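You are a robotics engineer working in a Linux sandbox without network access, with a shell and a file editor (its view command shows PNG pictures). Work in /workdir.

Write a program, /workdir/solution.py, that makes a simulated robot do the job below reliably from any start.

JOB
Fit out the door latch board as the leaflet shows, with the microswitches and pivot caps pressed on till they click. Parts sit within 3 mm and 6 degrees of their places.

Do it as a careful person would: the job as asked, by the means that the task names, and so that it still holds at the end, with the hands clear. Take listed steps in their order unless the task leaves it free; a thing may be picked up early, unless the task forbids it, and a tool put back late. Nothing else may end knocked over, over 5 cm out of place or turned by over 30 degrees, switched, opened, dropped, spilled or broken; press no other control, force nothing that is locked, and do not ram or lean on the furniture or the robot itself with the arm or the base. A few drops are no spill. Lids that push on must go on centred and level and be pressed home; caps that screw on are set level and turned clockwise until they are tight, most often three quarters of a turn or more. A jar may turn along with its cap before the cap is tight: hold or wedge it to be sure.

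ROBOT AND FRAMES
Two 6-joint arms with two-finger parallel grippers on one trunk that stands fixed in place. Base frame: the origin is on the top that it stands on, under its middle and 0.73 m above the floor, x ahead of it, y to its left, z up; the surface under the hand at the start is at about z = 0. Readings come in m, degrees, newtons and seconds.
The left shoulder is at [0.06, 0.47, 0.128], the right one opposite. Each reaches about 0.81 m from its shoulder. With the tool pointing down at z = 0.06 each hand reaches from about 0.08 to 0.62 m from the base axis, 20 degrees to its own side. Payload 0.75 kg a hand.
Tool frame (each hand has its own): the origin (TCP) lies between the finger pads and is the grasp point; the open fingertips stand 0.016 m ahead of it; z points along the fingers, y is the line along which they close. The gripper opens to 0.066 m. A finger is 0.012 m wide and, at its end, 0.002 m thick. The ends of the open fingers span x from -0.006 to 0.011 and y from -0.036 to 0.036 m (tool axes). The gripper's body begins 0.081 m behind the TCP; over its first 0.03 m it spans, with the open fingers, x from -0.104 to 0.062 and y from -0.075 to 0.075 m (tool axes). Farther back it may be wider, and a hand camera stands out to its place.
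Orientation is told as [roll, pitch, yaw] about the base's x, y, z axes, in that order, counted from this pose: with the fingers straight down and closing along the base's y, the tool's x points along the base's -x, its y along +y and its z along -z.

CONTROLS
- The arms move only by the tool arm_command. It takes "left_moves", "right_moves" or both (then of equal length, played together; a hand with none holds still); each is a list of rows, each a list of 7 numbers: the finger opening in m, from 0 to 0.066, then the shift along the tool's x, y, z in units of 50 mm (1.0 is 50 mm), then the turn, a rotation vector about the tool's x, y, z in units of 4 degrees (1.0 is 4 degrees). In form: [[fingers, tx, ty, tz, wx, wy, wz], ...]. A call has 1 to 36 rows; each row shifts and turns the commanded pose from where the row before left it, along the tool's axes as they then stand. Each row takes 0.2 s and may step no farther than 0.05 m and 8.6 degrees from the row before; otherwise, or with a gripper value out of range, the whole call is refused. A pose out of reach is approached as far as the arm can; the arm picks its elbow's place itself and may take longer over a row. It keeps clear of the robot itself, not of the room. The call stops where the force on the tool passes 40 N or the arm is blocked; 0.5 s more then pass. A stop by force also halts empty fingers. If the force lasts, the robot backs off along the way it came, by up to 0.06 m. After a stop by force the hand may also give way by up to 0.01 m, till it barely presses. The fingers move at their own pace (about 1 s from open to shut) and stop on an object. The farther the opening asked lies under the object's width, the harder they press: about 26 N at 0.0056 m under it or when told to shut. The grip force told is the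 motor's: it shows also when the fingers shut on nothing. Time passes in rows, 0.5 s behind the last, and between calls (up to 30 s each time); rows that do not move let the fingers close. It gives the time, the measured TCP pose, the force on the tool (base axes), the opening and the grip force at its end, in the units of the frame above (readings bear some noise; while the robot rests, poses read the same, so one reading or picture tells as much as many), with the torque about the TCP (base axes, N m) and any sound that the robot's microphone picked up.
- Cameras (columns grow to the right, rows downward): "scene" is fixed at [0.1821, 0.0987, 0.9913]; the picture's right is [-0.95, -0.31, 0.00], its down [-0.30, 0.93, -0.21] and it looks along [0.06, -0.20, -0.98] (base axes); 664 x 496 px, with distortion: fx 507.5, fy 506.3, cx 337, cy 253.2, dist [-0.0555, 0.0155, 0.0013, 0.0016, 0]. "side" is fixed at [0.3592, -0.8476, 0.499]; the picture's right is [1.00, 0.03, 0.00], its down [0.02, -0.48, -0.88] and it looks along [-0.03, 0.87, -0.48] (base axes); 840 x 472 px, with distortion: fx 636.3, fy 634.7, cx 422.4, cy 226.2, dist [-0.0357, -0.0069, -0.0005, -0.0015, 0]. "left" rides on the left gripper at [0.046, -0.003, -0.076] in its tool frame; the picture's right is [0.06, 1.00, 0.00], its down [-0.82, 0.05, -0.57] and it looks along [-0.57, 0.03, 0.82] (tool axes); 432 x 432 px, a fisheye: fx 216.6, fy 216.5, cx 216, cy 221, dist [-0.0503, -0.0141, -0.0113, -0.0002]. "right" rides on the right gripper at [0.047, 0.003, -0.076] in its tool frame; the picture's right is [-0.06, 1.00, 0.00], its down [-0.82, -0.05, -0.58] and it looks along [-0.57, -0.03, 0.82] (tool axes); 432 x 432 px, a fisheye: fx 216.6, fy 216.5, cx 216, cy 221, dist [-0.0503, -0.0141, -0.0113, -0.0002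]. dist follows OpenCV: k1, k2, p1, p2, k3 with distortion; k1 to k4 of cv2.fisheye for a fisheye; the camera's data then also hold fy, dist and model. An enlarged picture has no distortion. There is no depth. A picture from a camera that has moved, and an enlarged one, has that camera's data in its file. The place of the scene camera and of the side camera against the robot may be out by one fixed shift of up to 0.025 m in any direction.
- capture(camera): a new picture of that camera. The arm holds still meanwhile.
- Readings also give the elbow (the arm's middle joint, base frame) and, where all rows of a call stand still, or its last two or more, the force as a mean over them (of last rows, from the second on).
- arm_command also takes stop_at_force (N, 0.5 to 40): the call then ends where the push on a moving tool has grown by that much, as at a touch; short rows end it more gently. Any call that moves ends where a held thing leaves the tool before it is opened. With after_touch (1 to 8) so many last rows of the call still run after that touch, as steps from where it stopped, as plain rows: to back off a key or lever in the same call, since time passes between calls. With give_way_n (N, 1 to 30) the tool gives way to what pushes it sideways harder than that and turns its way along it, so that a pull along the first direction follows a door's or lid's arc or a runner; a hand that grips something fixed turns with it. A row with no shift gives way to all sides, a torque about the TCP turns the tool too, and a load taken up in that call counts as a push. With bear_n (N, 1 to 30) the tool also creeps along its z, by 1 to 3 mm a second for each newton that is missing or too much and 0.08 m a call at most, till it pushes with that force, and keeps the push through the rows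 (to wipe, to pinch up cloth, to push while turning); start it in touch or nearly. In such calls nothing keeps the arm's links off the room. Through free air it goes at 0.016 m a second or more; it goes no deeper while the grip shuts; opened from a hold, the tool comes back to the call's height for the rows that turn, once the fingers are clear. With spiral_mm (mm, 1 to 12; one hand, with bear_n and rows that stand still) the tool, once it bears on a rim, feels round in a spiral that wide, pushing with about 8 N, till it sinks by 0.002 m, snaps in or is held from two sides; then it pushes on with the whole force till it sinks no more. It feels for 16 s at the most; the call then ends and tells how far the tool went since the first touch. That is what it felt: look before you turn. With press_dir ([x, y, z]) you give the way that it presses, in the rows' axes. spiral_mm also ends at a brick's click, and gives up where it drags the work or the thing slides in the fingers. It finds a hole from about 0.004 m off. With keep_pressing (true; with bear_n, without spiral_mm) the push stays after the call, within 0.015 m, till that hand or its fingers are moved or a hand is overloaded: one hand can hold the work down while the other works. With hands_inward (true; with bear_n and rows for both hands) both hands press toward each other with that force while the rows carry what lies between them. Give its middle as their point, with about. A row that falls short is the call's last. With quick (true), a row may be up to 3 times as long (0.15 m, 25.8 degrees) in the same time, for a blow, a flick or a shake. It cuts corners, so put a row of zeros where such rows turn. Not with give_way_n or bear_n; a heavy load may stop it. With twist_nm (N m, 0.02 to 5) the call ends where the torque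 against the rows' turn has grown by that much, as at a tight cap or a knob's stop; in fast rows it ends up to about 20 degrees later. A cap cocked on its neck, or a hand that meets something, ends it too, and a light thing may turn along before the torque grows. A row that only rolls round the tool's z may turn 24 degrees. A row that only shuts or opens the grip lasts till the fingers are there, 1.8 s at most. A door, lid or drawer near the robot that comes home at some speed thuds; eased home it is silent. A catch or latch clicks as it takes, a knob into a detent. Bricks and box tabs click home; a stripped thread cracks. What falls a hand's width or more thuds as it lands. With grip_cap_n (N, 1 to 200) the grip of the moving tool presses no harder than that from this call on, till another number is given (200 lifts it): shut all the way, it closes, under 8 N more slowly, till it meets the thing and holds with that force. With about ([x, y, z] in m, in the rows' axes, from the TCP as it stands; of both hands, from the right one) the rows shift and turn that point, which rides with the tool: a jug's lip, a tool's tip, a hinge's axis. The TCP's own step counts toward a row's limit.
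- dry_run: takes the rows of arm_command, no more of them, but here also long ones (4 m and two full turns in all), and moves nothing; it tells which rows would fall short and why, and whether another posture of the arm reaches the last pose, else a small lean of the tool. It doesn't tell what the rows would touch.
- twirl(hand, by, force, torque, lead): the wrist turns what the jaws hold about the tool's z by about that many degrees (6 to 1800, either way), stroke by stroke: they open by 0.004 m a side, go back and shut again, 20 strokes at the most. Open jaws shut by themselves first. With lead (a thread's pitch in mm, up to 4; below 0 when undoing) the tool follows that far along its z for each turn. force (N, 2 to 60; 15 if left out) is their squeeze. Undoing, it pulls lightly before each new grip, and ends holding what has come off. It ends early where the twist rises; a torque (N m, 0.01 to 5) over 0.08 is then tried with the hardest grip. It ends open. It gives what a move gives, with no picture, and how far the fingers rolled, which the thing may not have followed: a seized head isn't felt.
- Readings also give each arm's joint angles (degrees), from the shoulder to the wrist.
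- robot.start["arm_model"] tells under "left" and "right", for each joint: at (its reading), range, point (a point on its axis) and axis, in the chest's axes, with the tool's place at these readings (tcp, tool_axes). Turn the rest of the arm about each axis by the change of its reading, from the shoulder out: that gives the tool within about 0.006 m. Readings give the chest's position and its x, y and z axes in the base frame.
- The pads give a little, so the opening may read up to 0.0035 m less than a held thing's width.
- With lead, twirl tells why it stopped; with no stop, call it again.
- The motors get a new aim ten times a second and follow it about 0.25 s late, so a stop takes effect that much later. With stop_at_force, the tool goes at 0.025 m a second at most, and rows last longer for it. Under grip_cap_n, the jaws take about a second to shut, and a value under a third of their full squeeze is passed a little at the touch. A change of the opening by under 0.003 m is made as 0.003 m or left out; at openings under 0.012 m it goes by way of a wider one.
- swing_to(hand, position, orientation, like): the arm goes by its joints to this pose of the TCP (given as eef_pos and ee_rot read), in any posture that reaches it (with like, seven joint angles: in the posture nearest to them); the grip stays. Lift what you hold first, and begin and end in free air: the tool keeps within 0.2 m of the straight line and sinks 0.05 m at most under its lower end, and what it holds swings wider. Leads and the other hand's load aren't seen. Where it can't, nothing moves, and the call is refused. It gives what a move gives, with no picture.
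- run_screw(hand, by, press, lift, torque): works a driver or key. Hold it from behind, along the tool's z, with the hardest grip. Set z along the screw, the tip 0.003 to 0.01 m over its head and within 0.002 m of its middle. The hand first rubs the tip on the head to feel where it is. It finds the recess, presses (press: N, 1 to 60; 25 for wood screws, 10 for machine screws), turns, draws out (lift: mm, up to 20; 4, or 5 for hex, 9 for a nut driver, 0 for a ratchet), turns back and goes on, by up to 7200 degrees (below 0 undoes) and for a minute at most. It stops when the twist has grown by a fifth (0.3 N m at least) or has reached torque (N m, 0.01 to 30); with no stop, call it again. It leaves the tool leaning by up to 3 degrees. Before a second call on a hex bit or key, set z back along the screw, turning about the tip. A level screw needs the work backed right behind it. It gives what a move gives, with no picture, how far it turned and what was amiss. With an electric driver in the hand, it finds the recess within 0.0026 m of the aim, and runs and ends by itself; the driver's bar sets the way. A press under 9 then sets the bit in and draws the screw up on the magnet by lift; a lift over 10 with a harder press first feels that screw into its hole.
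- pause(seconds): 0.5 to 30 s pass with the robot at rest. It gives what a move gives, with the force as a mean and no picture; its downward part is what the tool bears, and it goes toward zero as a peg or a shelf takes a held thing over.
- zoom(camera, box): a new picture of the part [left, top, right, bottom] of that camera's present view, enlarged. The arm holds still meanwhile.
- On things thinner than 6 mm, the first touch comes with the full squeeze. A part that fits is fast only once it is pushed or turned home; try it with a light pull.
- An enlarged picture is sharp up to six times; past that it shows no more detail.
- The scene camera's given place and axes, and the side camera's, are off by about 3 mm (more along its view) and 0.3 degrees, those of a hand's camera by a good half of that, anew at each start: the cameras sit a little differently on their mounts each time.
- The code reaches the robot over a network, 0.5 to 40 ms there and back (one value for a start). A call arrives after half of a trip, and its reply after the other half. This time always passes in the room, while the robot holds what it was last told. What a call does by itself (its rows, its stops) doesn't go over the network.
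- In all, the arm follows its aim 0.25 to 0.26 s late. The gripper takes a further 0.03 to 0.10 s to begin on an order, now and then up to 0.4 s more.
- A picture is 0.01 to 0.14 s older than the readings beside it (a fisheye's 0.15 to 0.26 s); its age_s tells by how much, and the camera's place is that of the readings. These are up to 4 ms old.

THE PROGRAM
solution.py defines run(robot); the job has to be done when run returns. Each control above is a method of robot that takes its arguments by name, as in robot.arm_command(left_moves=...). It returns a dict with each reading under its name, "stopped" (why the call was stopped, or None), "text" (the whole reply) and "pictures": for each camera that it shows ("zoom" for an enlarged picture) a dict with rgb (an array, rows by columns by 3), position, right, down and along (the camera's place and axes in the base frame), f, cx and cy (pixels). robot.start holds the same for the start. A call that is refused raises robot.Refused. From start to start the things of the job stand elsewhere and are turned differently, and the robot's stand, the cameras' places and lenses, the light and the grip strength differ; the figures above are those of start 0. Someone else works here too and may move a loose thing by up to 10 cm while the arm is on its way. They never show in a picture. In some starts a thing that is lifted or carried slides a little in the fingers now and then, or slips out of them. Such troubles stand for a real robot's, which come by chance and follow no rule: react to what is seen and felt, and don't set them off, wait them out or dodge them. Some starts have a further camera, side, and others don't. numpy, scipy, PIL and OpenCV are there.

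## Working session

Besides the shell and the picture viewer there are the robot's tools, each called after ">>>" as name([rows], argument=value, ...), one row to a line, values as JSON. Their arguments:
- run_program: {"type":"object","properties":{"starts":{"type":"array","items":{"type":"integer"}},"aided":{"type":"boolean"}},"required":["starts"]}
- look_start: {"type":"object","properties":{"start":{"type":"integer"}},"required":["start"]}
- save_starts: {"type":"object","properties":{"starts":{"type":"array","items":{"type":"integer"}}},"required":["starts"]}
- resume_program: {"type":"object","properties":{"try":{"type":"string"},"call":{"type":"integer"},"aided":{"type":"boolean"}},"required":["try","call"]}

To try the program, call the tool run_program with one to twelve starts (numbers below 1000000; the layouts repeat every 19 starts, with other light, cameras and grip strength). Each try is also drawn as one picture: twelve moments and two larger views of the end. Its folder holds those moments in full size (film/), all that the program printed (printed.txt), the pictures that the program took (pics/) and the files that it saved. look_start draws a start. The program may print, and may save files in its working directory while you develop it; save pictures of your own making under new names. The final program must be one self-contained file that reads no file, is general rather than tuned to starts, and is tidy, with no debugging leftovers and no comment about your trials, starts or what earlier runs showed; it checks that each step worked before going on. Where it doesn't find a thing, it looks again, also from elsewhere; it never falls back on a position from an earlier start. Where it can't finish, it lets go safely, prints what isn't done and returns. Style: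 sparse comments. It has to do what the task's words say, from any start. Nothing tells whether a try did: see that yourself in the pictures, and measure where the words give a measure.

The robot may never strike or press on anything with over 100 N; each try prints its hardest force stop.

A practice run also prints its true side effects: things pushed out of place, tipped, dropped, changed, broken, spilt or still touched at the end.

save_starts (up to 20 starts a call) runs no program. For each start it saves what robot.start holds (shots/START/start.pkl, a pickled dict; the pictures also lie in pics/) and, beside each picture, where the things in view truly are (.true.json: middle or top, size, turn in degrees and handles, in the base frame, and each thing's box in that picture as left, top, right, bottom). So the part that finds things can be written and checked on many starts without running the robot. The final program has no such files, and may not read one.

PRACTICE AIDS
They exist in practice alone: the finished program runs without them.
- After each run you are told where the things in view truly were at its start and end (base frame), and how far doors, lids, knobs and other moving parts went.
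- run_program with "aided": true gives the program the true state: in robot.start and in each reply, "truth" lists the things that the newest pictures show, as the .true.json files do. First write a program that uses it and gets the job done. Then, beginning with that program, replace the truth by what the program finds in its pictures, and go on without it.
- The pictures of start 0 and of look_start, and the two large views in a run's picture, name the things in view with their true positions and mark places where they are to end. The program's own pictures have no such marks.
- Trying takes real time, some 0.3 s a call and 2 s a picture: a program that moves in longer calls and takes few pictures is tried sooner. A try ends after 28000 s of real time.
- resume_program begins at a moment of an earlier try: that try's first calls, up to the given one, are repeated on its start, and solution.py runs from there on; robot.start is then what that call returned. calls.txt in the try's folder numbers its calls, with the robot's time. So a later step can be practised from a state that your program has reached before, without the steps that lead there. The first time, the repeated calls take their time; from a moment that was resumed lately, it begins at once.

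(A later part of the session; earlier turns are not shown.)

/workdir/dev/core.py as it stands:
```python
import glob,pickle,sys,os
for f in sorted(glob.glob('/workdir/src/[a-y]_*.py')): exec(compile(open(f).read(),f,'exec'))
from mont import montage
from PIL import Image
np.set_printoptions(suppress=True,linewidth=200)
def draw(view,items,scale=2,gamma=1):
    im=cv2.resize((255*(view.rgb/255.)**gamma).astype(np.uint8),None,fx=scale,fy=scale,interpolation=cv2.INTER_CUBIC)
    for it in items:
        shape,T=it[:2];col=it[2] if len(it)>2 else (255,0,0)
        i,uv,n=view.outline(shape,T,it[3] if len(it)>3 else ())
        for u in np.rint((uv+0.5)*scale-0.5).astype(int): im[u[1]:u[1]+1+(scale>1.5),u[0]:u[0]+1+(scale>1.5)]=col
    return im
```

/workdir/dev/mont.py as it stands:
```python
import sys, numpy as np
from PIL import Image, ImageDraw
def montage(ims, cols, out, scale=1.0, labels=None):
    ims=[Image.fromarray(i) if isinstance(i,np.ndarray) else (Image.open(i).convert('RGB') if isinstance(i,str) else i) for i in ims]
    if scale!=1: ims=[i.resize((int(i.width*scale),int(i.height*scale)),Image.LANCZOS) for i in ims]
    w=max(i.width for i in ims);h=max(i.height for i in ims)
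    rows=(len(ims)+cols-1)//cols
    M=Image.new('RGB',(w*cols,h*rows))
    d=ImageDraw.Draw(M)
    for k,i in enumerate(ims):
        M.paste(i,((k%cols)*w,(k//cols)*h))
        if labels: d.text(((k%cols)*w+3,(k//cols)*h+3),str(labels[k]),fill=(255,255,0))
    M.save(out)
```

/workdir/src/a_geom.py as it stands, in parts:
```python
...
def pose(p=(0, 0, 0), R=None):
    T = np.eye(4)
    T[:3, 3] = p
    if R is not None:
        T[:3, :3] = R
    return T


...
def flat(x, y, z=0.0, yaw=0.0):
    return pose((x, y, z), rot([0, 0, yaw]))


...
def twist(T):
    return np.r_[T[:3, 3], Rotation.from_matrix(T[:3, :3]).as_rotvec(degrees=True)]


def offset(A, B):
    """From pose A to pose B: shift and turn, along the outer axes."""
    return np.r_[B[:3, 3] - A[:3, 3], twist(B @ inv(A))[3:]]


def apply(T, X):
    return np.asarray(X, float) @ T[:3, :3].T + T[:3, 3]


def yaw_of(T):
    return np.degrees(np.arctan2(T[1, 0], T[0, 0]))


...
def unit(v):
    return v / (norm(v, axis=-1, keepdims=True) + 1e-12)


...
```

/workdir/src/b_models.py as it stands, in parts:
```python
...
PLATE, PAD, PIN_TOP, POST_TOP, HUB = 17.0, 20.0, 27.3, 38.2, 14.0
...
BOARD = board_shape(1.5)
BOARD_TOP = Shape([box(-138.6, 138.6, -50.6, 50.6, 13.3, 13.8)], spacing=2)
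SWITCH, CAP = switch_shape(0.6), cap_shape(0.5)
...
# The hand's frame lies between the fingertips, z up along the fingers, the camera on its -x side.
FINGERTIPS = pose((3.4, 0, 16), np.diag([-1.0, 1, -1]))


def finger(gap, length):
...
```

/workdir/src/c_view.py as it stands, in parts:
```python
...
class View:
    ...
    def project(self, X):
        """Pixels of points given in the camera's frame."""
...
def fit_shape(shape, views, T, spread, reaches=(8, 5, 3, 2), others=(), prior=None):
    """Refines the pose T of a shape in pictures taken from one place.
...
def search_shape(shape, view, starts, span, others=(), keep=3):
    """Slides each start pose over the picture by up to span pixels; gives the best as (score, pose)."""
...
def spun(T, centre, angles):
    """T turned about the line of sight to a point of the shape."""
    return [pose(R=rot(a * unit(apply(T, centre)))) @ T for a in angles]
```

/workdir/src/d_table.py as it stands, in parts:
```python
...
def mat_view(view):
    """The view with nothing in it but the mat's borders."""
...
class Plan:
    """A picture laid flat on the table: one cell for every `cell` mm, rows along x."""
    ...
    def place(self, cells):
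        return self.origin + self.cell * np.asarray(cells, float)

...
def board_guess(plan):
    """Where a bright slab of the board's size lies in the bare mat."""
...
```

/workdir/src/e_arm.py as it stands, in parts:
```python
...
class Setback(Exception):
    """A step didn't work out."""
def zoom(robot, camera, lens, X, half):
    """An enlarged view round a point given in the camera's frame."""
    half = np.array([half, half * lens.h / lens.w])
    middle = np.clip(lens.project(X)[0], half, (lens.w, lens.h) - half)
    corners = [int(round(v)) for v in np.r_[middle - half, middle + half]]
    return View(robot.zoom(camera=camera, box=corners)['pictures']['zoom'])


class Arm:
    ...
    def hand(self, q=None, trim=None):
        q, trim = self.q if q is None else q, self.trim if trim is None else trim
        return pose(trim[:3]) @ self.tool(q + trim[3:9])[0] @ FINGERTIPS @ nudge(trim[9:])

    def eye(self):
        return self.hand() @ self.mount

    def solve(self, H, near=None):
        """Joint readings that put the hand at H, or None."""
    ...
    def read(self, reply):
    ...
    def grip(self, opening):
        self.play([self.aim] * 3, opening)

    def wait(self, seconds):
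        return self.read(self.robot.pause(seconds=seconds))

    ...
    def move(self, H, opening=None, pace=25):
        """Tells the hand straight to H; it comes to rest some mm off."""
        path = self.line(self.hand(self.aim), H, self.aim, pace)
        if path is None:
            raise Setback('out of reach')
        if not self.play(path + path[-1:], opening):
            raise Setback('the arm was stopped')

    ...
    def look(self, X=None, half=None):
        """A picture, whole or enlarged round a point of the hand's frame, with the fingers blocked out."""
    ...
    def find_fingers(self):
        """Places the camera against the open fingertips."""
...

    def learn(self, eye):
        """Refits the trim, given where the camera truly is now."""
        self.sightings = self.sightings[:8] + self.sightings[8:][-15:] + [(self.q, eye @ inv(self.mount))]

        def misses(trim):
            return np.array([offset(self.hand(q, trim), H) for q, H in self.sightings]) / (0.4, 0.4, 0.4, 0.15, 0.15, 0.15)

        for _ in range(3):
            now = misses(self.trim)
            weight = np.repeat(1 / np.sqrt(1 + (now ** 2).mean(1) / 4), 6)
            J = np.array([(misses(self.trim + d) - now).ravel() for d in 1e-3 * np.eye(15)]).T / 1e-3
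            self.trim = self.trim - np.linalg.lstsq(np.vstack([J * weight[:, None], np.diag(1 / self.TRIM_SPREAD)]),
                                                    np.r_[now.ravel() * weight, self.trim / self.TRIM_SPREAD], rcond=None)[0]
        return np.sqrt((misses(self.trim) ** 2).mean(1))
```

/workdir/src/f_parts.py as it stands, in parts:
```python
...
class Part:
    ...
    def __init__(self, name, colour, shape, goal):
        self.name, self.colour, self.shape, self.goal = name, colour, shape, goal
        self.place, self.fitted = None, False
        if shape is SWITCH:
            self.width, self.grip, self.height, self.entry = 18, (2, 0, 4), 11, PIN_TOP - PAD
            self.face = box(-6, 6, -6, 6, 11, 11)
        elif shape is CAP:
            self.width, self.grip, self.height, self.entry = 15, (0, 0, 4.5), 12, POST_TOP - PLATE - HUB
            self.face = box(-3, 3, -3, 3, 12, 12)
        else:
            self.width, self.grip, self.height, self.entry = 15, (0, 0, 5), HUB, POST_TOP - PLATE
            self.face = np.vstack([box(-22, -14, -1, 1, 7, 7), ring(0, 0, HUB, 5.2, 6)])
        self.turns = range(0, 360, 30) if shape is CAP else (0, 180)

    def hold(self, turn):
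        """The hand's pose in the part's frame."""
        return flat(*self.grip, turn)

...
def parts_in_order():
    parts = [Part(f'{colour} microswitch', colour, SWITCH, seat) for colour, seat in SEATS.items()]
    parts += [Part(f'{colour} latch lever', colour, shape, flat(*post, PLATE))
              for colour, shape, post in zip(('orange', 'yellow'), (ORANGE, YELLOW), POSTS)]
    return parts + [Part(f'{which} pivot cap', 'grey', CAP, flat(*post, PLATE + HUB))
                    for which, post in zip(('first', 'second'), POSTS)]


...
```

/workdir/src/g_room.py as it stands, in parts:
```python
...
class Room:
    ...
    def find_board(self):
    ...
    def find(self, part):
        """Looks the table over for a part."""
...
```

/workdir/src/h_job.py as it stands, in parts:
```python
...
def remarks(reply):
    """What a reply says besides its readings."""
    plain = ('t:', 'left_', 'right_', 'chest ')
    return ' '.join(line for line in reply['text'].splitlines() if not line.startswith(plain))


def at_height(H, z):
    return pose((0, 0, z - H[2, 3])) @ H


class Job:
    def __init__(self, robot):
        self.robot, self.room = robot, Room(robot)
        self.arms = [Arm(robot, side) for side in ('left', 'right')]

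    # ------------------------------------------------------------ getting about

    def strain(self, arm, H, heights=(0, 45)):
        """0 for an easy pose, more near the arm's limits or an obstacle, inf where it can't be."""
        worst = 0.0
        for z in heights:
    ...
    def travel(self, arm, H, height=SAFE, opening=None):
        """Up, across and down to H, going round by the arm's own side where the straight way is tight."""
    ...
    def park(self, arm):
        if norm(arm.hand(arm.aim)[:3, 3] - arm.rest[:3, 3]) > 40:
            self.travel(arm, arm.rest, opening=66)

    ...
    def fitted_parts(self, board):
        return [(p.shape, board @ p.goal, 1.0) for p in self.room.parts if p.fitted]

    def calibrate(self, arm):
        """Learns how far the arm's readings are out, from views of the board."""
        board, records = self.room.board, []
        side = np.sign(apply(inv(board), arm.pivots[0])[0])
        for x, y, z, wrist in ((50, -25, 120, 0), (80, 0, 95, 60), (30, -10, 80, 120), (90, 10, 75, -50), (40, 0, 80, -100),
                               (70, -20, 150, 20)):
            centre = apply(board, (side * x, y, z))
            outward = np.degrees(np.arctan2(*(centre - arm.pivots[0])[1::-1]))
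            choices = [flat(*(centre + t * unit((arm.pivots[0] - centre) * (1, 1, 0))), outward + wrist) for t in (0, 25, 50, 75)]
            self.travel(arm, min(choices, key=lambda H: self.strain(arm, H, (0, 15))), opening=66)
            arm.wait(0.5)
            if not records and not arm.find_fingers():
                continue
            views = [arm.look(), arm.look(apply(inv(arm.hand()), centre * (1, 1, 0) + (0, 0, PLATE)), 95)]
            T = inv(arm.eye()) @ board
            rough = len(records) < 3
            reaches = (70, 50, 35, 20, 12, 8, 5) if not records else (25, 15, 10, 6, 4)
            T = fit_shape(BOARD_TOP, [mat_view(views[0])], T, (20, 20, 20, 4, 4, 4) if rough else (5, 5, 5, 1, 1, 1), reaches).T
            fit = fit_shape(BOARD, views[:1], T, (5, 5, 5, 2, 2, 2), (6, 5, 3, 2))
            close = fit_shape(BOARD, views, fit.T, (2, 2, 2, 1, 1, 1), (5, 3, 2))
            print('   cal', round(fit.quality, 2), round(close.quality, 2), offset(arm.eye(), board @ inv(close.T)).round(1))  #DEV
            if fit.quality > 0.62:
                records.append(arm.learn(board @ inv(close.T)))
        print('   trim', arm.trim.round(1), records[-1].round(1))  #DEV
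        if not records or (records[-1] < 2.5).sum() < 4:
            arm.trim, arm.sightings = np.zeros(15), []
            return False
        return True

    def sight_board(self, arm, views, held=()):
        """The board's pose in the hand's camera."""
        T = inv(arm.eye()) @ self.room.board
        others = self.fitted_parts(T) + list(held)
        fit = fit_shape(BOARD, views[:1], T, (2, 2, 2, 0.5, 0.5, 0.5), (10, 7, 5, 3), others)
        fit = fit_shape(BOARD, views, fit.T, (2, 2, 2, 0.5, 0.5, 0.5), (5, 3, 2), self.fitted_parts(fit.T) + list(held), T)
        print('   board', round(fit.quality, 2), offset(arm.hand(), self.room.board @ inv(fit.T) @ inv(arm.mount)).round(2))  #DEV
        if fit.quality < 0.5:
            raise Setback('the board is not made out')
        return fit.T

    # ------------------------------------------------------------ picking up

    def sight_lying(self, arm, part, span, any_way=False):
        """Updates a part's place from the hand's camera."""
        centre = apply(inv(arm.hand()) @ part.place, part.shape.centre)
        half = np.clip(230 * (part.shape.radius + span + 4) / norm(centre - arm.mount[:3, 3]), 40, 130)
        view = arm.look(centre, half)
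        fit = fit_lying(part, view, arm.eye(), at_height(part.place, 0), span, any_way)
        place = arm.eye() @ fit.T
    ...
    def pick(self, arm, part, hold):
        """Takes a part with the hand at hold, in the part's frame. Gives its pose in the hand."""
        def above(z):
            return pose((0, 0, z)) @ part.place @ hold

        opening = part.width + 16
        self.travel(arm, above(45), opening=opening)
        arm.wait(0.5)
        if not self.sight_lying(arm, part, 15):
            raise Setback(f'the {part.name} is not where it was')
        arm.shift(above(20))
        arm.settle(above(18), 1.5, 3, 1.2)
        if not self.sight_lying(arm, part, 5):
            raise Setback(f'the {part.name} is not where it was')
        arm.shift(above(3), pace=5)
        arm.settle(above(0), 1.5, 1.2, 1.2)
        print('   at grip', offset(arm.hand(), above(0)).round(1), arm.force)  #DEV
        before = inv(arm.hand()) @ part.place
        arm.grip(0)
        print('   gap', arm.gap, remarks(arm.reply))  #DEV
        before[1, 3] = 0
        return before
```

View /workdir/v/a.png

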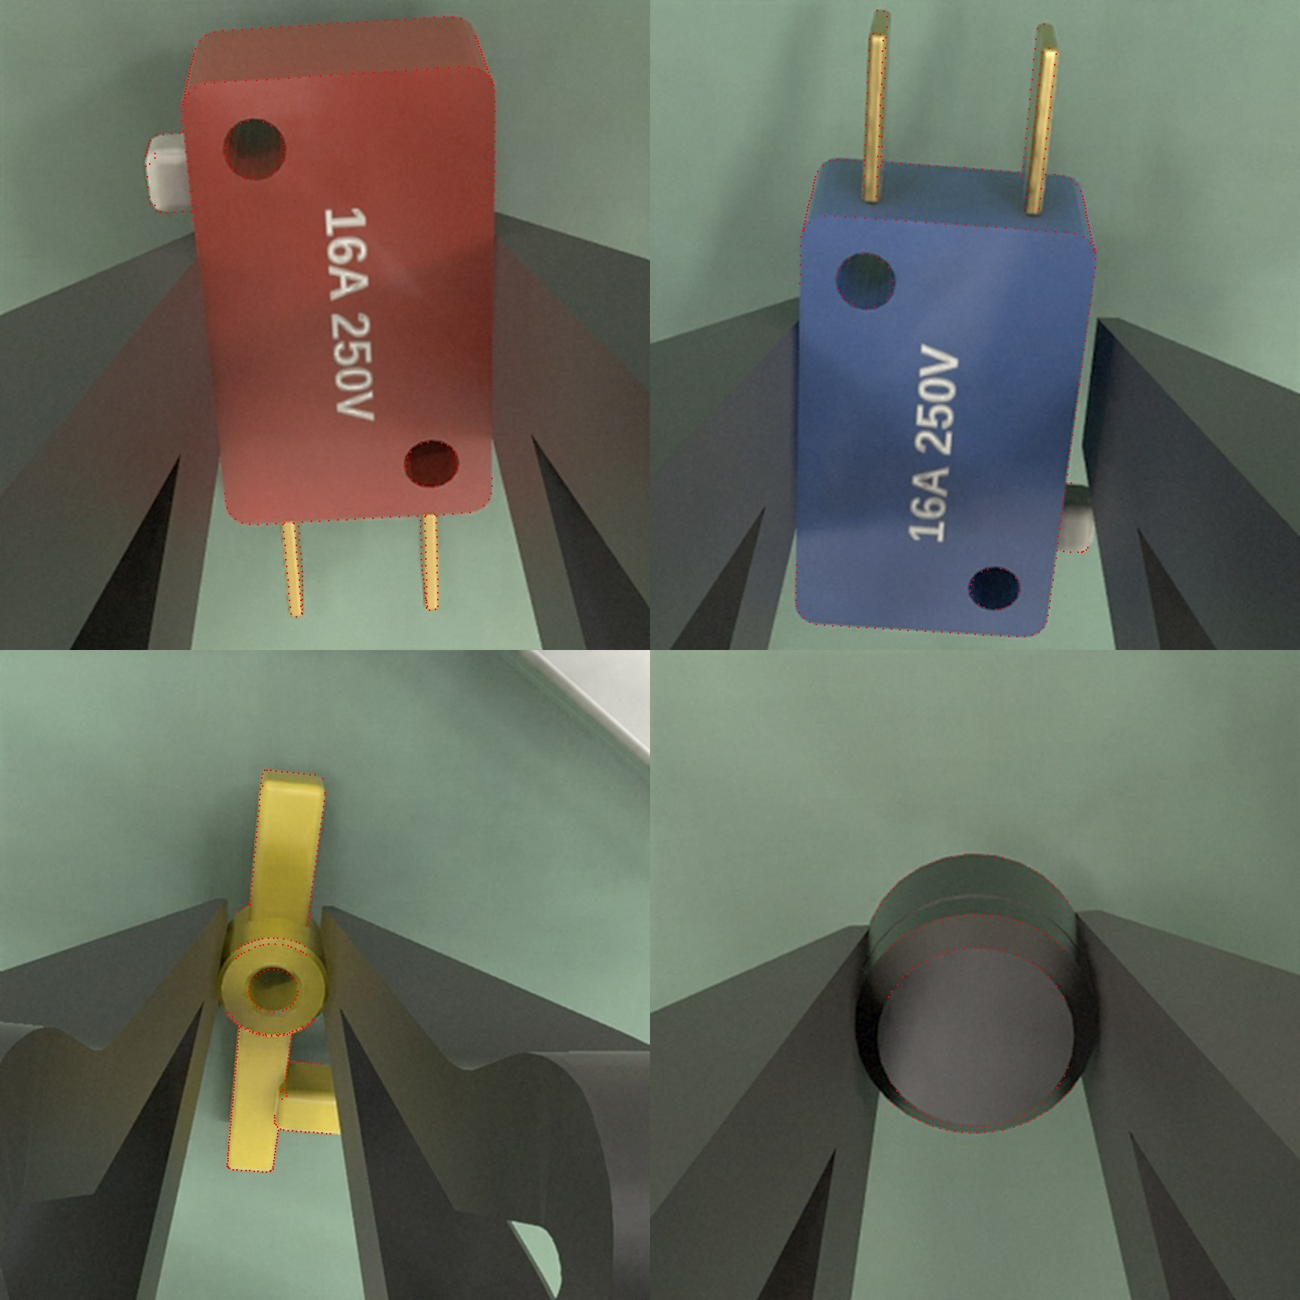

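```bash
cd /workdir; python -c "
import sys; sys.path.insert(0,'dev')
from mont import montage
import glob
fs=sorted(glob.glob('runs/002_start0/pics/*zoom.png'))
montage(fs,3,'v/a.png',0.8,[f[-12:] for f in fs])"
```

```text
(no output)
```

View /workdir/v/a.png

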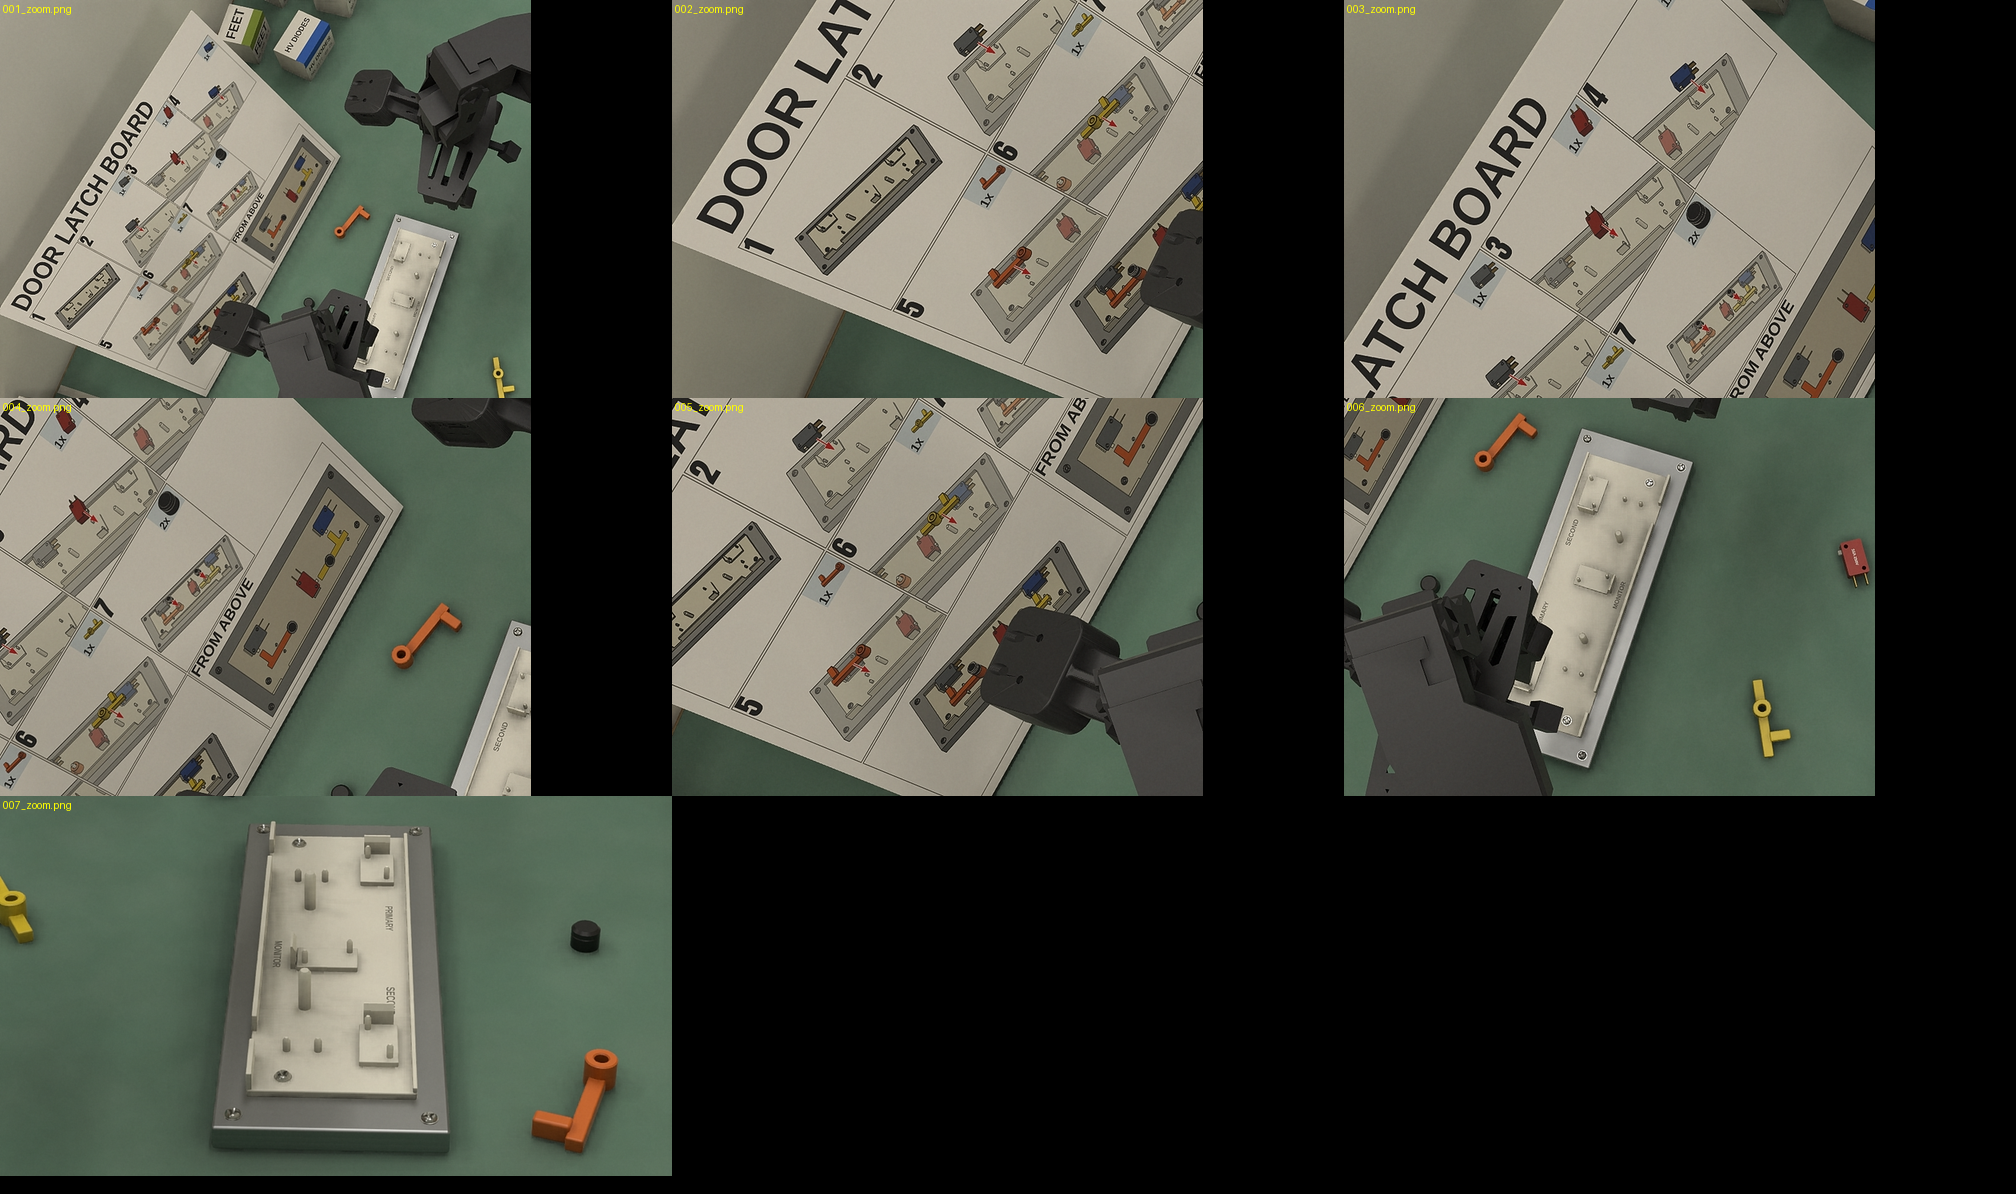

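```bash
cd /workdir; export OMP_NUM_THREADS=1; python - <<'E'
import sys; sys.path.insert(0,'dev')
from core import *
allp=pickle.load(open('dev/allp.pkl','rb'))
print(type(allp)); 
k=list(allp)[0] if isinstance(allp,dict) else 0
print(allp[k])
s=pickle.load(open('shots/3/start.pkl','rb'));print(s.keys())
import json
print(open('shots/3/pics/000_scene.true.json').read()[:1500] if os.path.exists('shots/3/pics/000_scene.true.json') else os.listdir('shots/3')+os.listdir('shots/3/pics'))
E
```

```text
<class 'list'>
(0, 'orange latch lever', (0.469, -0.185, 0.007))
dict_keys(['stopped', 'text', 't', 'left_eef_pos', 'left_ee_rot', 'left_ft_force', 'left_ft_torque', 'left_finger_gap', 'left_finger_force', 'left_joint angles', 'left_elbow', 'right_eef_pos', 'right_ee_rot', 'right_ft_force', 'right_ft_torque', 'right_finger_gap', 'right_finger_force', 'right_joint angles', 'right_elbow', 'chest position', 'chest axes', 'pictures', 'arm_model'])
{"time_s": 0.0, "things": [{"name": "orange latch lever", "centre": [0.477, -0.047, 0.007], "size": [0.062, 0.028, 0.014], "yaw": 37.0, "tilt": 0, "foot_top_z": [0.0, 0.014], "box": [390, 167, 407, 197]}, {"name": "yellow latch lever", "centre": [0.466, 0.112, 0.007], "size": [0.065, 0.028, 0.014], "yaw": 30.0, "tilt": 0, "foot_top_z": [0.0, 0.014], "box": [313, 154, 326, 184]}, {"name": "grey microswitch", "centre": [0.342, 0.215, 0.006], "size": [0.04, 0.021, 0.011], "yaw": -120.0, "tilt": 0, "foot_top_z": [0.0, 0.011], "box": [239, 200, 258, 219]}, {"name": "red microswitch", "centre": [0.466, -0.167, 0.006], "size": [0.021, 0.04, 0.011], "yaw": -52.0, "tilt": 0, "foot_top_z": [0.0, 0.011], "box": [447, 193, 463, 214]}, {"name": "blue microswitch", "centre": [0.224, -0.012, 0.006], "size": [0.04, 0.021, 0.011], "yaw": 111.0, "tilt": 0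, "foot_top_z": [0.0, 0.011], "box": [334, 292, 357, 306]}, {"name": "pivot cap", "centre": [0.275, -0.015, 0.006], "size": [0.015, 0.015, 0.012], "yaw": 16.0, "tilt": 0, "foot_top_z": [0.0, 0.012], "box": [351, 269, 359, 279]}, {"name": "pivot cap", "centre": [0.517, -0.212, 0.006], "size": [0.015, 0.015, 0.012], "yaw": 159.0, "tilt": 0, "foot_top_z": [0.0, 0.012], "box": [478, 182, 487, 191]}, {"name": "fan wheel", "centre": [0.374, 0.381, 0.024], "size": [0.117, 0.12, 0.048], "yaw": -90.0, "tilt": 0, "foot_top_z": [0.0, 0.048], "box": [140, 149, 201, 200]}, {"name": "terminal cover", "centre": [0.259, 0.39, 0.007], "size": [0.021, 0.013, 0.
```

```bash
cd /workdir; export OMP_NUM_THREADS=1; cat > dev/t19.py <<'E'
import sys; sys.path.insert(0,'/workdir/dev')
from core import *
import json
class R: pass
out={}
for n in range(19):
    s=pickle.load(open(f'/workdir/shots/{n}/start.pkl','rb'))
    r=R();r.start=s
    v=View(s['pictures']['scene'])
    sc,g=board_guess(Plan(v,v.T,(0,640,-480,480),4,15))
    th=json.load(open(f'/workdir/shots/{n}/pics/000_scene.true.json'))['things']
    # scene shift from the true boxes
    d=[]
    for t in th:
        if any(k in t['name'] for k in('microswitch','cap','lever')):
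            b=t['box'];c=np.array(t['centre'])*1000
            uv=np.array([(b[0]+b[2])/2,(b[1]+b[3])/2])
            X=c.copy()
            for _ in range(5):
                J=np.array([v.project(apply(inv(v.T),X+e))[0]-v.project(apply(inv(v.T),X))[0] for e in np.eye(3)[:2]]).T
                X[:2]+=np.linalg.solve(J,uv-v.project(apply(inv(v.T),X))[0])
            d.append(c-X)
    d=np.median(d,0);g[:2,3]+=d[:2]
    arms=[Arm(r,x) for x in('left','right')]
    line=''
    for p in parts_in_order():
        G=(g@p.goal)[:3,3]
        line+=' %s %d/%d'%(p.name[:3],*[norm((G-a.pivots[0])[:2]) for a in arms])
    print(n,round(sc,2),g[:2,3].round(),round(yaw_of(g)),line)
    out[n]=g
pickle.dump(out,open('/workdir/dev/boards.pkl','wb'))
E
python dev/t19.py
```

```text
0 2.63 [357. -81.] -87  gre 567/562 red 635/477 blu 711/444 ora 584/511 yel 668/440 fir 584/511 sec 668/440
1 2.79 [359.  76.] -90  gre 449/701 red 501/610 blu 575/562 ora 454/652 yel 529/570 fir 454/652 sec 529/570
2 2.92 [357.  67.] -90  gre 454/692 red 508/601 blu 581/553 ora 460/642 yel 535/561 fir 460/642 sec 535/561
3 2.93 [361.  18.] -90  gre 493/651 red 550/561 blu 625/516 ora 501/601 yel 579/522 fir 501/601 sec 579/522
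4 2.99 [309. -31.] -90  gre 501/583 red 568/492 blu 644/446 ora 517/533 yel 600/452 fir 517/533 sec 600/452
5 2.64 [356.  24.] -93  gre 489/655 red 542/563 blu 615/514 ora 494/605 yel 570/523 fir 494/605 sec 570/523
6 2.92 [359. -23.] -90  gre 524/614 red 584/525 blu 659/483 ora 535/563 yel 615/486 fir 535/563 sec 615/486
7 2.96 [314. -35.] -90  gre 507/581 red 574/491 blu 649/445 ora 523/532 yel 606/451 fir 523/532 sec 606/451
8 2.93 [358. -28.] -90  gre 527/610 red 588/520 blu 663/479 ora 538/559 yel 618/482 fir 538/559 sec 618/482Traceback (most recent call last):
  File "/workdir/dev/t19.py", line 16, in <module>
    b=t['box'];c=np.array(t['centre'])*1000
      ~^^^^^^^
KeyError: 'box'
```

```bash
cd /workdir; export OMP_NUM_THREADS=1; sed -i "s/if any(k in t\['name'\] for k in('microswitch','cap','lever')):/if 'box' in t and any(k in t['name'] for k in('microswitch','cap','lever')):/" dev/t19.py; python dev/t19.py | tail -10
```

```text
9 2.99 [360.  69.] -90  gre 455/696 red 507/605 blu 581/557 ora 460/646 yel 535/565 fir 460/646 sec 535/565
10 2.89 [313. -79.] -90  gre 544/542 red 613/453 blu 689/411 ora 562/492 yel 646/414 fir 562/492 sec 646/414
11 2.97 [313.  18.] -90  gre 463/628 red 526/537 blu 601/488 ora 476/579 yel 557/497 fir 476/579 sec 557/497
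12 2.1 [308.  45.] -81  gre 429/648 red 502/559 blu 578/518 ora 449/597 yel 536/521 fir 449/597 sec 536/521
13 2.9 [359. -25.] -90  gre 525/613 red 586/523 blu 661/482 ora 536/562 yel 616/485 fir 536/562 sec 616/485
14 2.91 [358.  19.] -90  gre 490/650 red 548/560 blu 622/515 ora 499/600 yel 577/521 fir 499/600 sec 577/521
15 2.95 [362. -32.] -90  gre 533/608 red 594/520 blu 669/479 ora 544/558 yel 624/481 fir 544/558 sec 624/481
16 2.95 [362. -76.] -90  gre 568/571 red 632/484 blu 708/447 ora 582/520 yel 663/446 fir 582/520 sec 663/446
17 2.91 [366. -24.] -90  gre 529/617 red 589/528 blu 664/487 ora 539/566 yel 619/489 fir 539/566 sec 619/489
18 2.65 [359.  66.] -87  gre 453/690 red 510/601 blu 585/556 ora 461/640 yel 539/562 fir 461/640 sec 539/562
```

```bash
cd /workdir; head -c 1500 runs/009_start3/calls.txt; echo; wc -l runs/009_start3/calls.txt; grep -c . runs/009_start3/calls.txt; tail -3 runs/009_start3/calls.txt | cut -c1-300
```

```text
1 3.4 s arm_command
2 6.5 s arm_command
3 6.6 s capture
4 7.0 s zoom
5 7.0 s zoom
6 7.1 s zoom
7 7.7 s capture
8 8.0 s zoom
9 8.2 s zoom
10 8.4 s capture
11 8.6 s zoom
12 8.9 s capture
13 9.1 s zoom
14 9.4 s capture
15 9.6 s zoom
16 9.8 s capture
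17 10.0 s zoom
18 10.3 s capture
19 10.6 s zoom
20 10.7 s capture
21 10.9 s zoom
22 15.2 s arm_command
23 16.2 s pause
24 16.3 s capture
25 16.3 s zoom
26 16.4 s capture
27 16.4 s zoom
28 19.5 s arm_command
29 20.5 s pause
30 20.6 s capture
31 20.6 s zoom
32 23.2 s arm_command
33 24.2 s pause
34 24.3 s capture
35 24.3 s zoom
36 30.2 s arm_command
37 31.3 s pause
38 31.3 s capture
39 31.3 s zoom
40 34.1 s arm_command
41 35.1 s pause
42 35.1 s capture
43 35.2 s zoom
44 39.8 s arm_command
45 40.8 s pause
46 40.9 s capture
47 40.9 s zoom
48 45.1 s arm_command
49 49.5 s arm_command
50 50.5 s pause
51 50.6 s capture
52 50.6 s zoom
53 50.7 s capture
54 50.8 s zoom
55 53.9 s arm_command
56 54.9 s pause
57 55.0 s capture
58 55.0 s zoom
59 58.0 s arm_command
60 59.0 s pause
61 59.1 s capture
62 59.1 s zoom
63 65.3 s arm_command
64 66.4 s pause
65 66.4 s capture
66 66.5 s zoom
67 68.8 s arm_command
68 69.9 s pause
69 69.9 s capture
70 70.0 s zoom
71 74.6 s arm_command
72 75.6 s pause
73 75.7 s capture
74 75.7 s zoom
75 80.2 s arm_command
76 84.5 s arm_command
77 85.7 s arm_command
78 86.7 s pause
79 86.8 s zoom
80 88.4 s arm_command
81 88.5 s zoom
82 90.2 s arm_command
83 94.5 s arm_command
84 98.7 s arm_command
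85 99.8 s arm_command
86 100.9 s
181 runs/009_start3/calls.txt
181
179 215.4 s zoom
180 216.8 s arm_command
181 221.2 s arm_command
```

```bash
cd /workdir; cat > dev/devtools.py <<'E'
from core import *
import core,time
SHOTS=[0]
def shot(tag,view,items,gamma=1):
    SHOTS[0]+=1;Image.fromarray(draw(view,items,2,gamma)).save(f'o{Count.n:03d}_{tag}.jpg',quality=85)
core.shot=shot
class Count:
    n=0
    def __init__(s,robot,n=0): s._r=robot;Count.n=n;s.start=robot.start;s.Refused=robot.Refused;s.last=robot.start
    def __getattr__(s,k):
        f=getattr(s._r,k)
        def g(*a,**kw):
            Count.n+=1;s.last=f(*a,**kw);return s.last
        return g
def save(job,tag,**extra):
    r=job.robot;job.robot=job.room.robot=None
    keep=[a.reply for a in job.arms]
    for a in job.arms: a.robot=None;a.reply={k:v for k,v in a.reply.items() if k!='pictures'}
    pickle.dump((job,extra),open(f'ck{Count.n:03d}_{tag}.pkl','wb'));print('## checkpoint',Count.n,tag)
    job.robot=job.room.robot=r
    for a in job.arms: a.robot=r
core.save=save
def load(robot,run,n):
    job,extra=pickle.load(open(glob.glob(f'/workdir/runs/{run}/ck{n:03d}_*.pkl')[0],'rb'))
    r=Count(robot,n);job.robot=job.room.robot=r
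    for a in job.arms: a.robot=r
    return job,extra
E
python - <<'E'
import re
p='/workdir/src/h_job.py';s=open(p).read()
old=s[s.index("    def calibrate(self, arm):"):s.index("    def sight_board(")]
new='''    def calibrate(self, arm):
        """Learns how far the arm's readings are out, from views of the board."""
        board, records = self.room.board, []
        side = np.sign(apply(inv(board), arm.pivots[0])[0])
        for x, y, z, wrist in ((50, -25, 120, 0), (80, 0, 95, 60), (30, -10, 80, 120), (90, 10, 75, -50), (40, 0, 80, -100),
                               (70, -20, 150, 20)):
            centre = apply(board, (side * x, y, z))
            outward = np.degrees(np.arctan2(*(centre - arm.pivots[0])[1::-1]))
            choices = [flat(*(centre + t * unit((arm.pivots[0] - centre) * (1, 1, 0))), outward + wrist) for t in (0, 25, 50, 75)]
            self.travel(arm, min(choices, key=lambda H: self.strain(arm, H, (0, 15))), opening=66)
            arm.wait(0.5)
            if not records and not arm.find_fingers():
                continue
            views = [arm.look(), arm.look(apply(inv(arm.hand()), centre * (1, 1, 0) + (0, 0, PLATE)), 95)]
            told = T = inv(arm.eye()) @ board
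            if len(records) < 3:
                reaches = (25, 15, 10, 6, 4) if records else (70, 50, 35, 20, 12, 8, 5)
                T = fit_shape(BOARD_TOP, [mat_view(views[0])], T, (20, 20, 20, 4, 4, 4), reaches).T
            fit = max((fit_board(views, start, 3) for start in ([T] if T is told else [T, told])), key=lambda fit: fit.quality)
            print('   cal', round(fit.quality, 2), offset(arm.eye(), board @ inv(fit.T)).round(1))  #DEV
            if fit.quality > 0.62:
                records.append((arm.q, views))
                arm.learn([(arm.q, board @ inv(arm.mount @ fit.T))])
        fits = [fit_board(views, inv(arm.hand(q) @ arm.mount) @ board, 1) for q, views in records]
        arm.sightings = []
        misses = arm.learn([(q, board @ inv(arm.mount @ fit.T)) for (q, _), fit in zip(records, fits)]) if records else []
        print('   trim', arm.trim.round(1), np.round(misses, 1), [round(fit.quality, 2) for fit in fits])  #DEV
        if np.less(misses, 2.5).sum() < 4:
            arm.trim, arm.sightings = np.zeros(15), []
            return False
        return True

'''
s=s.replace(old,new)
old=s[s.index("    def sight_board("):s.index("    # ------------------------------------------------------------ picking up")]
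new='''    def sight_board(self, arm, X, held=()):
        """The board's pose as the arm reckons it just now; X is the point of the hand's frame that matters."""
        views = [arm.look(), arm.look(X, 100)]
        T = inv(arm.eye()) @ self.room.board
        fit = fit_board(views, T, 1, self.fitted_parts(T) + list(held))
        print('   board', round(fit.quality, 2), offset(arm.hand(), self.room.board @ inv(fit.T) @ inv(arm.mount)).round(2))  #DEV
        shot('board', views[1], [(BOARD, fit.T, (255, 0, 0), self.fitted_parts(T) + list(held))] + [(s, P, (0, 0, 255)) for s, P, _ in held])  #DEV
        if fit.quality < 0.5:
            raise Setback('the board is not made out')
        return arm.eye() @ fit.T

    def sight_held(self, arm, part, held, span=40):
        """The pose of the part in the hand."""
        view = arm.look(apply(held, part.shape.centre), min(85, 2 * part.shape.radius + 15))
        T = inv(arm.mount) @ held
        starts = [T] + [T for _, T in search_shape(part.shape, view, spun(T, part.shape.centre, (-4, 0, 4)), span)]
        spread = (3, 3, 3, 2, 2, 0.01 if part.shape is CAP else 5)
        fit = max((fit_shape(part.shape, [view], T, spread, (10, 7, 5, 3, 2)) for T in starts), key=lambda fit: fit.quality)
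        print('   held', round(fit.quality, 2), offset(held, arm.mount @ fit.T).round(2), 'gap', round(arm.gap, 1))  #DEV
        shot('held', view, [(part.shape, fit.T)], 0.7)  #DEV
        if fit.quality < 0.5:
            raise Setback(f'the {part.name} is not seen in the hand')
        return arm.mount @ fit.T

'''
s=s.replace(old,new)
s=s.replace('''def at_height(H, z):
    return pose((0, 0, z - H[2, 3])) @ H
''','''def at_height(H, z):
    return pose((0, 0, z - H[2, 3])) @ H


def raised(H, z):
    return pose((0, 0, z)) @ H


def fit_board(views, T, slack, others=()):
    """Fits the board in a whole view of the hand's camera and an enlarged one."""
    spread = slack * np.array([2, 2, 2, 0.6, 0.6, 0.6])
    rough = fit_shape(BOARD, views[:1], T, spread, (8, 6, 4, 3), others)
    return fit_shape(BOARD, views, rough.T, spread, (5, 3, 2), others, T)
''')
s=s.replace('''        before = inv(arm.hand()) @ part.place
        arm.grip(0)
        print('   gap', arm.gap, remarks(arm.reply))  #DEV
        before[1, 3] = 0
        return before
''','''        arm.grip(0)
        print('   gap', arm.gap, remarks(arm.reply))  #DEV
        held = inv(arm.hand()) @ part.place
        held[1, 3] = 0
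        return held
''')
open(p,'w').write(s)
p='/workdir/src/e_arm.py';s=open(p).read()
s=s.replace('''    def learn(self, eye):
        """Refits the trim, given where the camera truly is now."""
        self.sightings = self.sightings[:8] + self.sightings[8:][-15:] + [(self.q, eye @ inv(self.mount))]
''','''    def learn(self, sightings):
        """Refits the trim, given more joint readings with the hand's true pose at each."""
        self.sightings = self.sightings + sightings
''')
open(p,'w').write(s)
p='/workdir/src/f_parts.py';s=open(p).read()
s=s.replace("18, (2, 0, 4), 11","18, (3, 0, 4), 11")
s=s.replace('''        return flat(*self.grip, turn)''','''        return flat(*self.grip, turn) @ pose((-PAD_MIDDLE, 0, 0))''')
open(p,'w').write(s)
p='/workdir/src/b_models.py';s=open(p).read()
s=s.replace('''FINGERTIPS = pose((3.4, 0, 16), np.diag([-1.0, 1, -1]))
''','''FINGERTIPS = pose((3.4, 0, 16), np.diag([-1.0, 1, -1]))
PAD_MIDDLE = 1.5
''')
open(p,'w').write(s)
E
cat > solution.py <<'E'
import sys; sys.path.insert(0,'/workdir/dev')
from devtools import *
def run(robot):
    robot=Count(robot)
    job=Job(robot);room=job.room
    for a in job.arms: a.move(a.rest)
    room.find_board()
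    for p in room.parts: print(p.name,room.find(p),twist(p.place).round(1) if p.place is not None else None)
    for a in job.arms:
        print(a.side,job.calibrate(a));job.park(a)
    save(job,'cal')
    for p in room.parts:
        opts=sorted((round(job.strain(a,p.place@p.hold(t))+job.strain(a,room.board@p.goal@p.hold(t),(0,35)),1),i,t) for i,a in enumerate(job.arms) for t in p.turns)
        print(p.name,opts[:3])
    p=room.parts[0]
    s,i,t=min((job.strain(a,p.place@p.hold(t))+job.strain(a,room.board@p.goal@p.hold(t),(0,35)),i,t) for i,a in enumerate(job.arms) for t in p.turns)
    a=job.arms[i]
    held=job.pick(a,p,p.hold(t))
    H=room.board@p.goal@inv(held)
    job.travel(a,raised(H,p.entry+12));a.wait(0.5)
    held=job.sight_held(a,p,held)
    B=job.sight_board(a,(0,0,-15),[(p.shape,inv(a.mount)@held,1)])
    save(job,'hover',arm=i,part=0,held=held,B=B)
E
```

```text
(no output)
```

>>> run_program(starts=[14], aided=true)

```text
start 14: the program ran to its end; ended at 101 s after 91 calls; force stops 0; side effects: latch grey is still touched; latch grey does not stay where it was left; picture: runs/011_start14/film.png
truly, at the start (base frame, m): orange latch lever middle [0.294, -0.206, 0.007], turned 117.0 degrees; yellow latch lever middle [0.485, -0.046, 0.007], turned -71.0 degrees; grey microswitch middle [0.237, 0.172, 0.006], turned -102.0 degrees; red microswitch middle [0.448, 0.076, 0.006], turned -47.0 degrees; blue microswitch middle [0.219, 0.0, 0.006], turned -105.0 degrees; pivot cap middle [0.356, -0.219, 0.006], turned -15.0 degrees; pivot cap middle [0.418, -0.178, 0.006], turned 143.0 degrees; diode carton middle [0.639, -0.34, 0.025], turned -99.0 degrees; fan wheel middle [0.374, 0.381, 0.024], turned -90.0 degrees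; terminal cover middle [0.259, 0.39, 0.007], turned -90.0 degrees; leaflet middle [0.651, 0.019, 0.133], turned -85.0 degrees; coupler carton middle [0.629, -0.47, 0.03], turned -87.0 degrees; orange thrust collar middle [0.259, 0.445, 0.004], turned -90.0 degrees; foot carton middle [0.739, -0.33, 0.025], turned -86.0 degrees; thumb nut middle [0.389, 0.48, 0.01], turned -90.0 degrees; blue spacer middle [0.259, 0.49, 0.01], turned -90.0 degrees
truly, at the end (base frame, m): orange latch lever middle [0.294, -0.206, 0.007], turned 117.0 degrees; yellow latch lever middle [0.485, -0.046, 0.007], turned -71.0 degrees; grey microswitch middle [0.38, 0.091, 0.049], turned -90.0 degrees; red microswitch middle [0.448, 0.076, 0.006], turned -47.0 degrees; blue microswitch middle [0.219, 0.0, 0.006], turned -105.0 degrees; pivot cap middle [0.356, -0.219, 0.006], turned -15.0 degrees; pivot cap middle [0.418, -0.178, 0.006], turned 143.0 degrees; leaflet middle [0.651, 0.019, 0.133], turned -85.0 degrees; fan wheel middle [0.374, 0.381, 0.024], turned -90.0 degrees; terminal cover middle [0.259, 0.39, 0.007], turned -90.0 degrees; fuse carton middle [0.639, 0.34, 0.018], turned -84.0 degrees; orange thrust collar middle [0.259, 0.445, 0.004], turned -90.0 degrees; thumb nut middle [0.389, 0.48, 0.01], turned -90.0 degrees; new mica cover middle [0.389, -0.735, 0.006], turned -86.0 degrees; lamp carton middle [0.744, 0.34, 0.048], turned -90.0 degrees; thumb nut middle [0.389, 0.535, 0.01], turned -90.0 degrees
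board 0.84 [339.1  26.2   7.2  -0.2   0.2 -90. ]
grey microswitch True [ 219.5  182.4    0.    -0.    -0.  -102. ]
red microswitch True [423.1  79.3   0.    0.    0.   42.7]
blue microswitch True [ 201.8   10.2    0.    -0.    -0.  -104.9]
orange latch lever True [ 269.7 -176.7    0.     0.     0.   117.2]
yellow latch lever True [457.7 -35.1   0.    0.    0.  -70.7]
first pivot cap True [ 336.5 -213.1    0.     0.     0.     0. ]
second pivot cap True [ 399.4 -172.5    0.     0.     0.     0. ]
   fingers 0.65 [ 0.6 -2.7  0.3  0.  -0.  -0.2]
   cal 0.84 [-18.5  10.3   4.8  -2.1   3.1   1. ]
   cal 0.9 [-1.3  1.4 -0.8 -0.2 -0.1 -0.2]
   cal 0.88 [ 1.1 -0.4 -0.2  0.   0.   0.1]
   cal 0.83 [-0.9  0.4 -0.3 -0.1 -0.1  0.1]
   cal 0.9 [ 0.   0.8  0.1 -0.2  0.   0.1]
   cal 0.88 [-1.   1.4 -0.6 -0.3 -0.3  0. ]
   trim [-17.7  10.1  -0.2  -0.9  -0.5  -0.    3.6   0.3  -0.5  -0.3   0.1  -0.1  -0.1  -0.   -0. ] [0.9 0.6 0.3 0.4 0.3 0.8] [np.float32(0.84), np.float32(0.9), np.float32(0.88), np.float32(0.83), np.float32(0.9), np.float32(0.88)]
left True
   fingers 0.63 [-0.4 -0.4 -0.1 -0.  -0.   0.1]
   cal 0.72 [ 1.8  0.3 11.7  0.5  8.   0.8]
   cal 0.79 [-16.2  -2.9  -3.1   0.3  -4.4   1.3]
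   cal 0.81 [-14.    0.   -1.2   0.2  -3.8   0.9]
   cal 0.31 [ 3.   0.9 -0.2  0.1  1.5 -2.3]
   cal 0.44 [-3.9 -1.4 -1.7  0.7 -0.4 -0.3]
   cal 0.76 [-14.6  -3.   -5.6   0.5  -4.    0.5]
   trim [18.5 -2.4  1.7  0.2 -1.   0.6  6.9  3.1 -0.8  2.5 -0.5  0.3  0.4  0.9  0. ] [ 1.1 11.6  9.6  2.7] [np.float32(0.72), np.float32(0.79), np.float32(0.8), np.float32(0.67)]
right False
## checkpoint 75 cal
grey microswitch [(0.0, 0, 0), (0.0, 0, 180), (inf, 1, 0)]
red microswitch [(0.0, 0, 0), (0.0, 0, 180), (inf, 1, 0)]
blue microswitch [(0.0, 1, 180), (inf, 0, 0), (inf, 0, 180)]
orange latch lever [(inf, 0, 0), (inf, 0, 180), (inf, 1, 0)]
yellow latch lever [(np.float64(3.4), 1, 0), (np.float64(inf), 0, 0), (np.float64(inf), 0, 180)]
first pivot cap [(inf, 0, 0), (inf, 0, 30), (inf, 0, 60)]
second pivot cap [(0.0, 1, 0), (0.0, 1, 30), (0.0, 1, 60)]
   lying 0.95 [ 0.3  1.   1.4 -0.  -0.   0.2]
   lying 0.93 [ 0.2 -0.1 -0.6 -0.   0.  -0. ]
   at grip [ 1.1 -0.4  0.8 -0.2 -0.3  0.1] [-0.4  0.5  2.6]
   gap 16.8 left joints allow a turn about the tool's z of: [130.0, -210.0]
   held 0.87 [-0.4   0.23  0.03  0.26 -0.01 -0.03] gap 16.8
   board 0.85 [-0.15 -0.08 -0.1   0.1   0.07 -0.03]
## checkpoint 91 hover
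```

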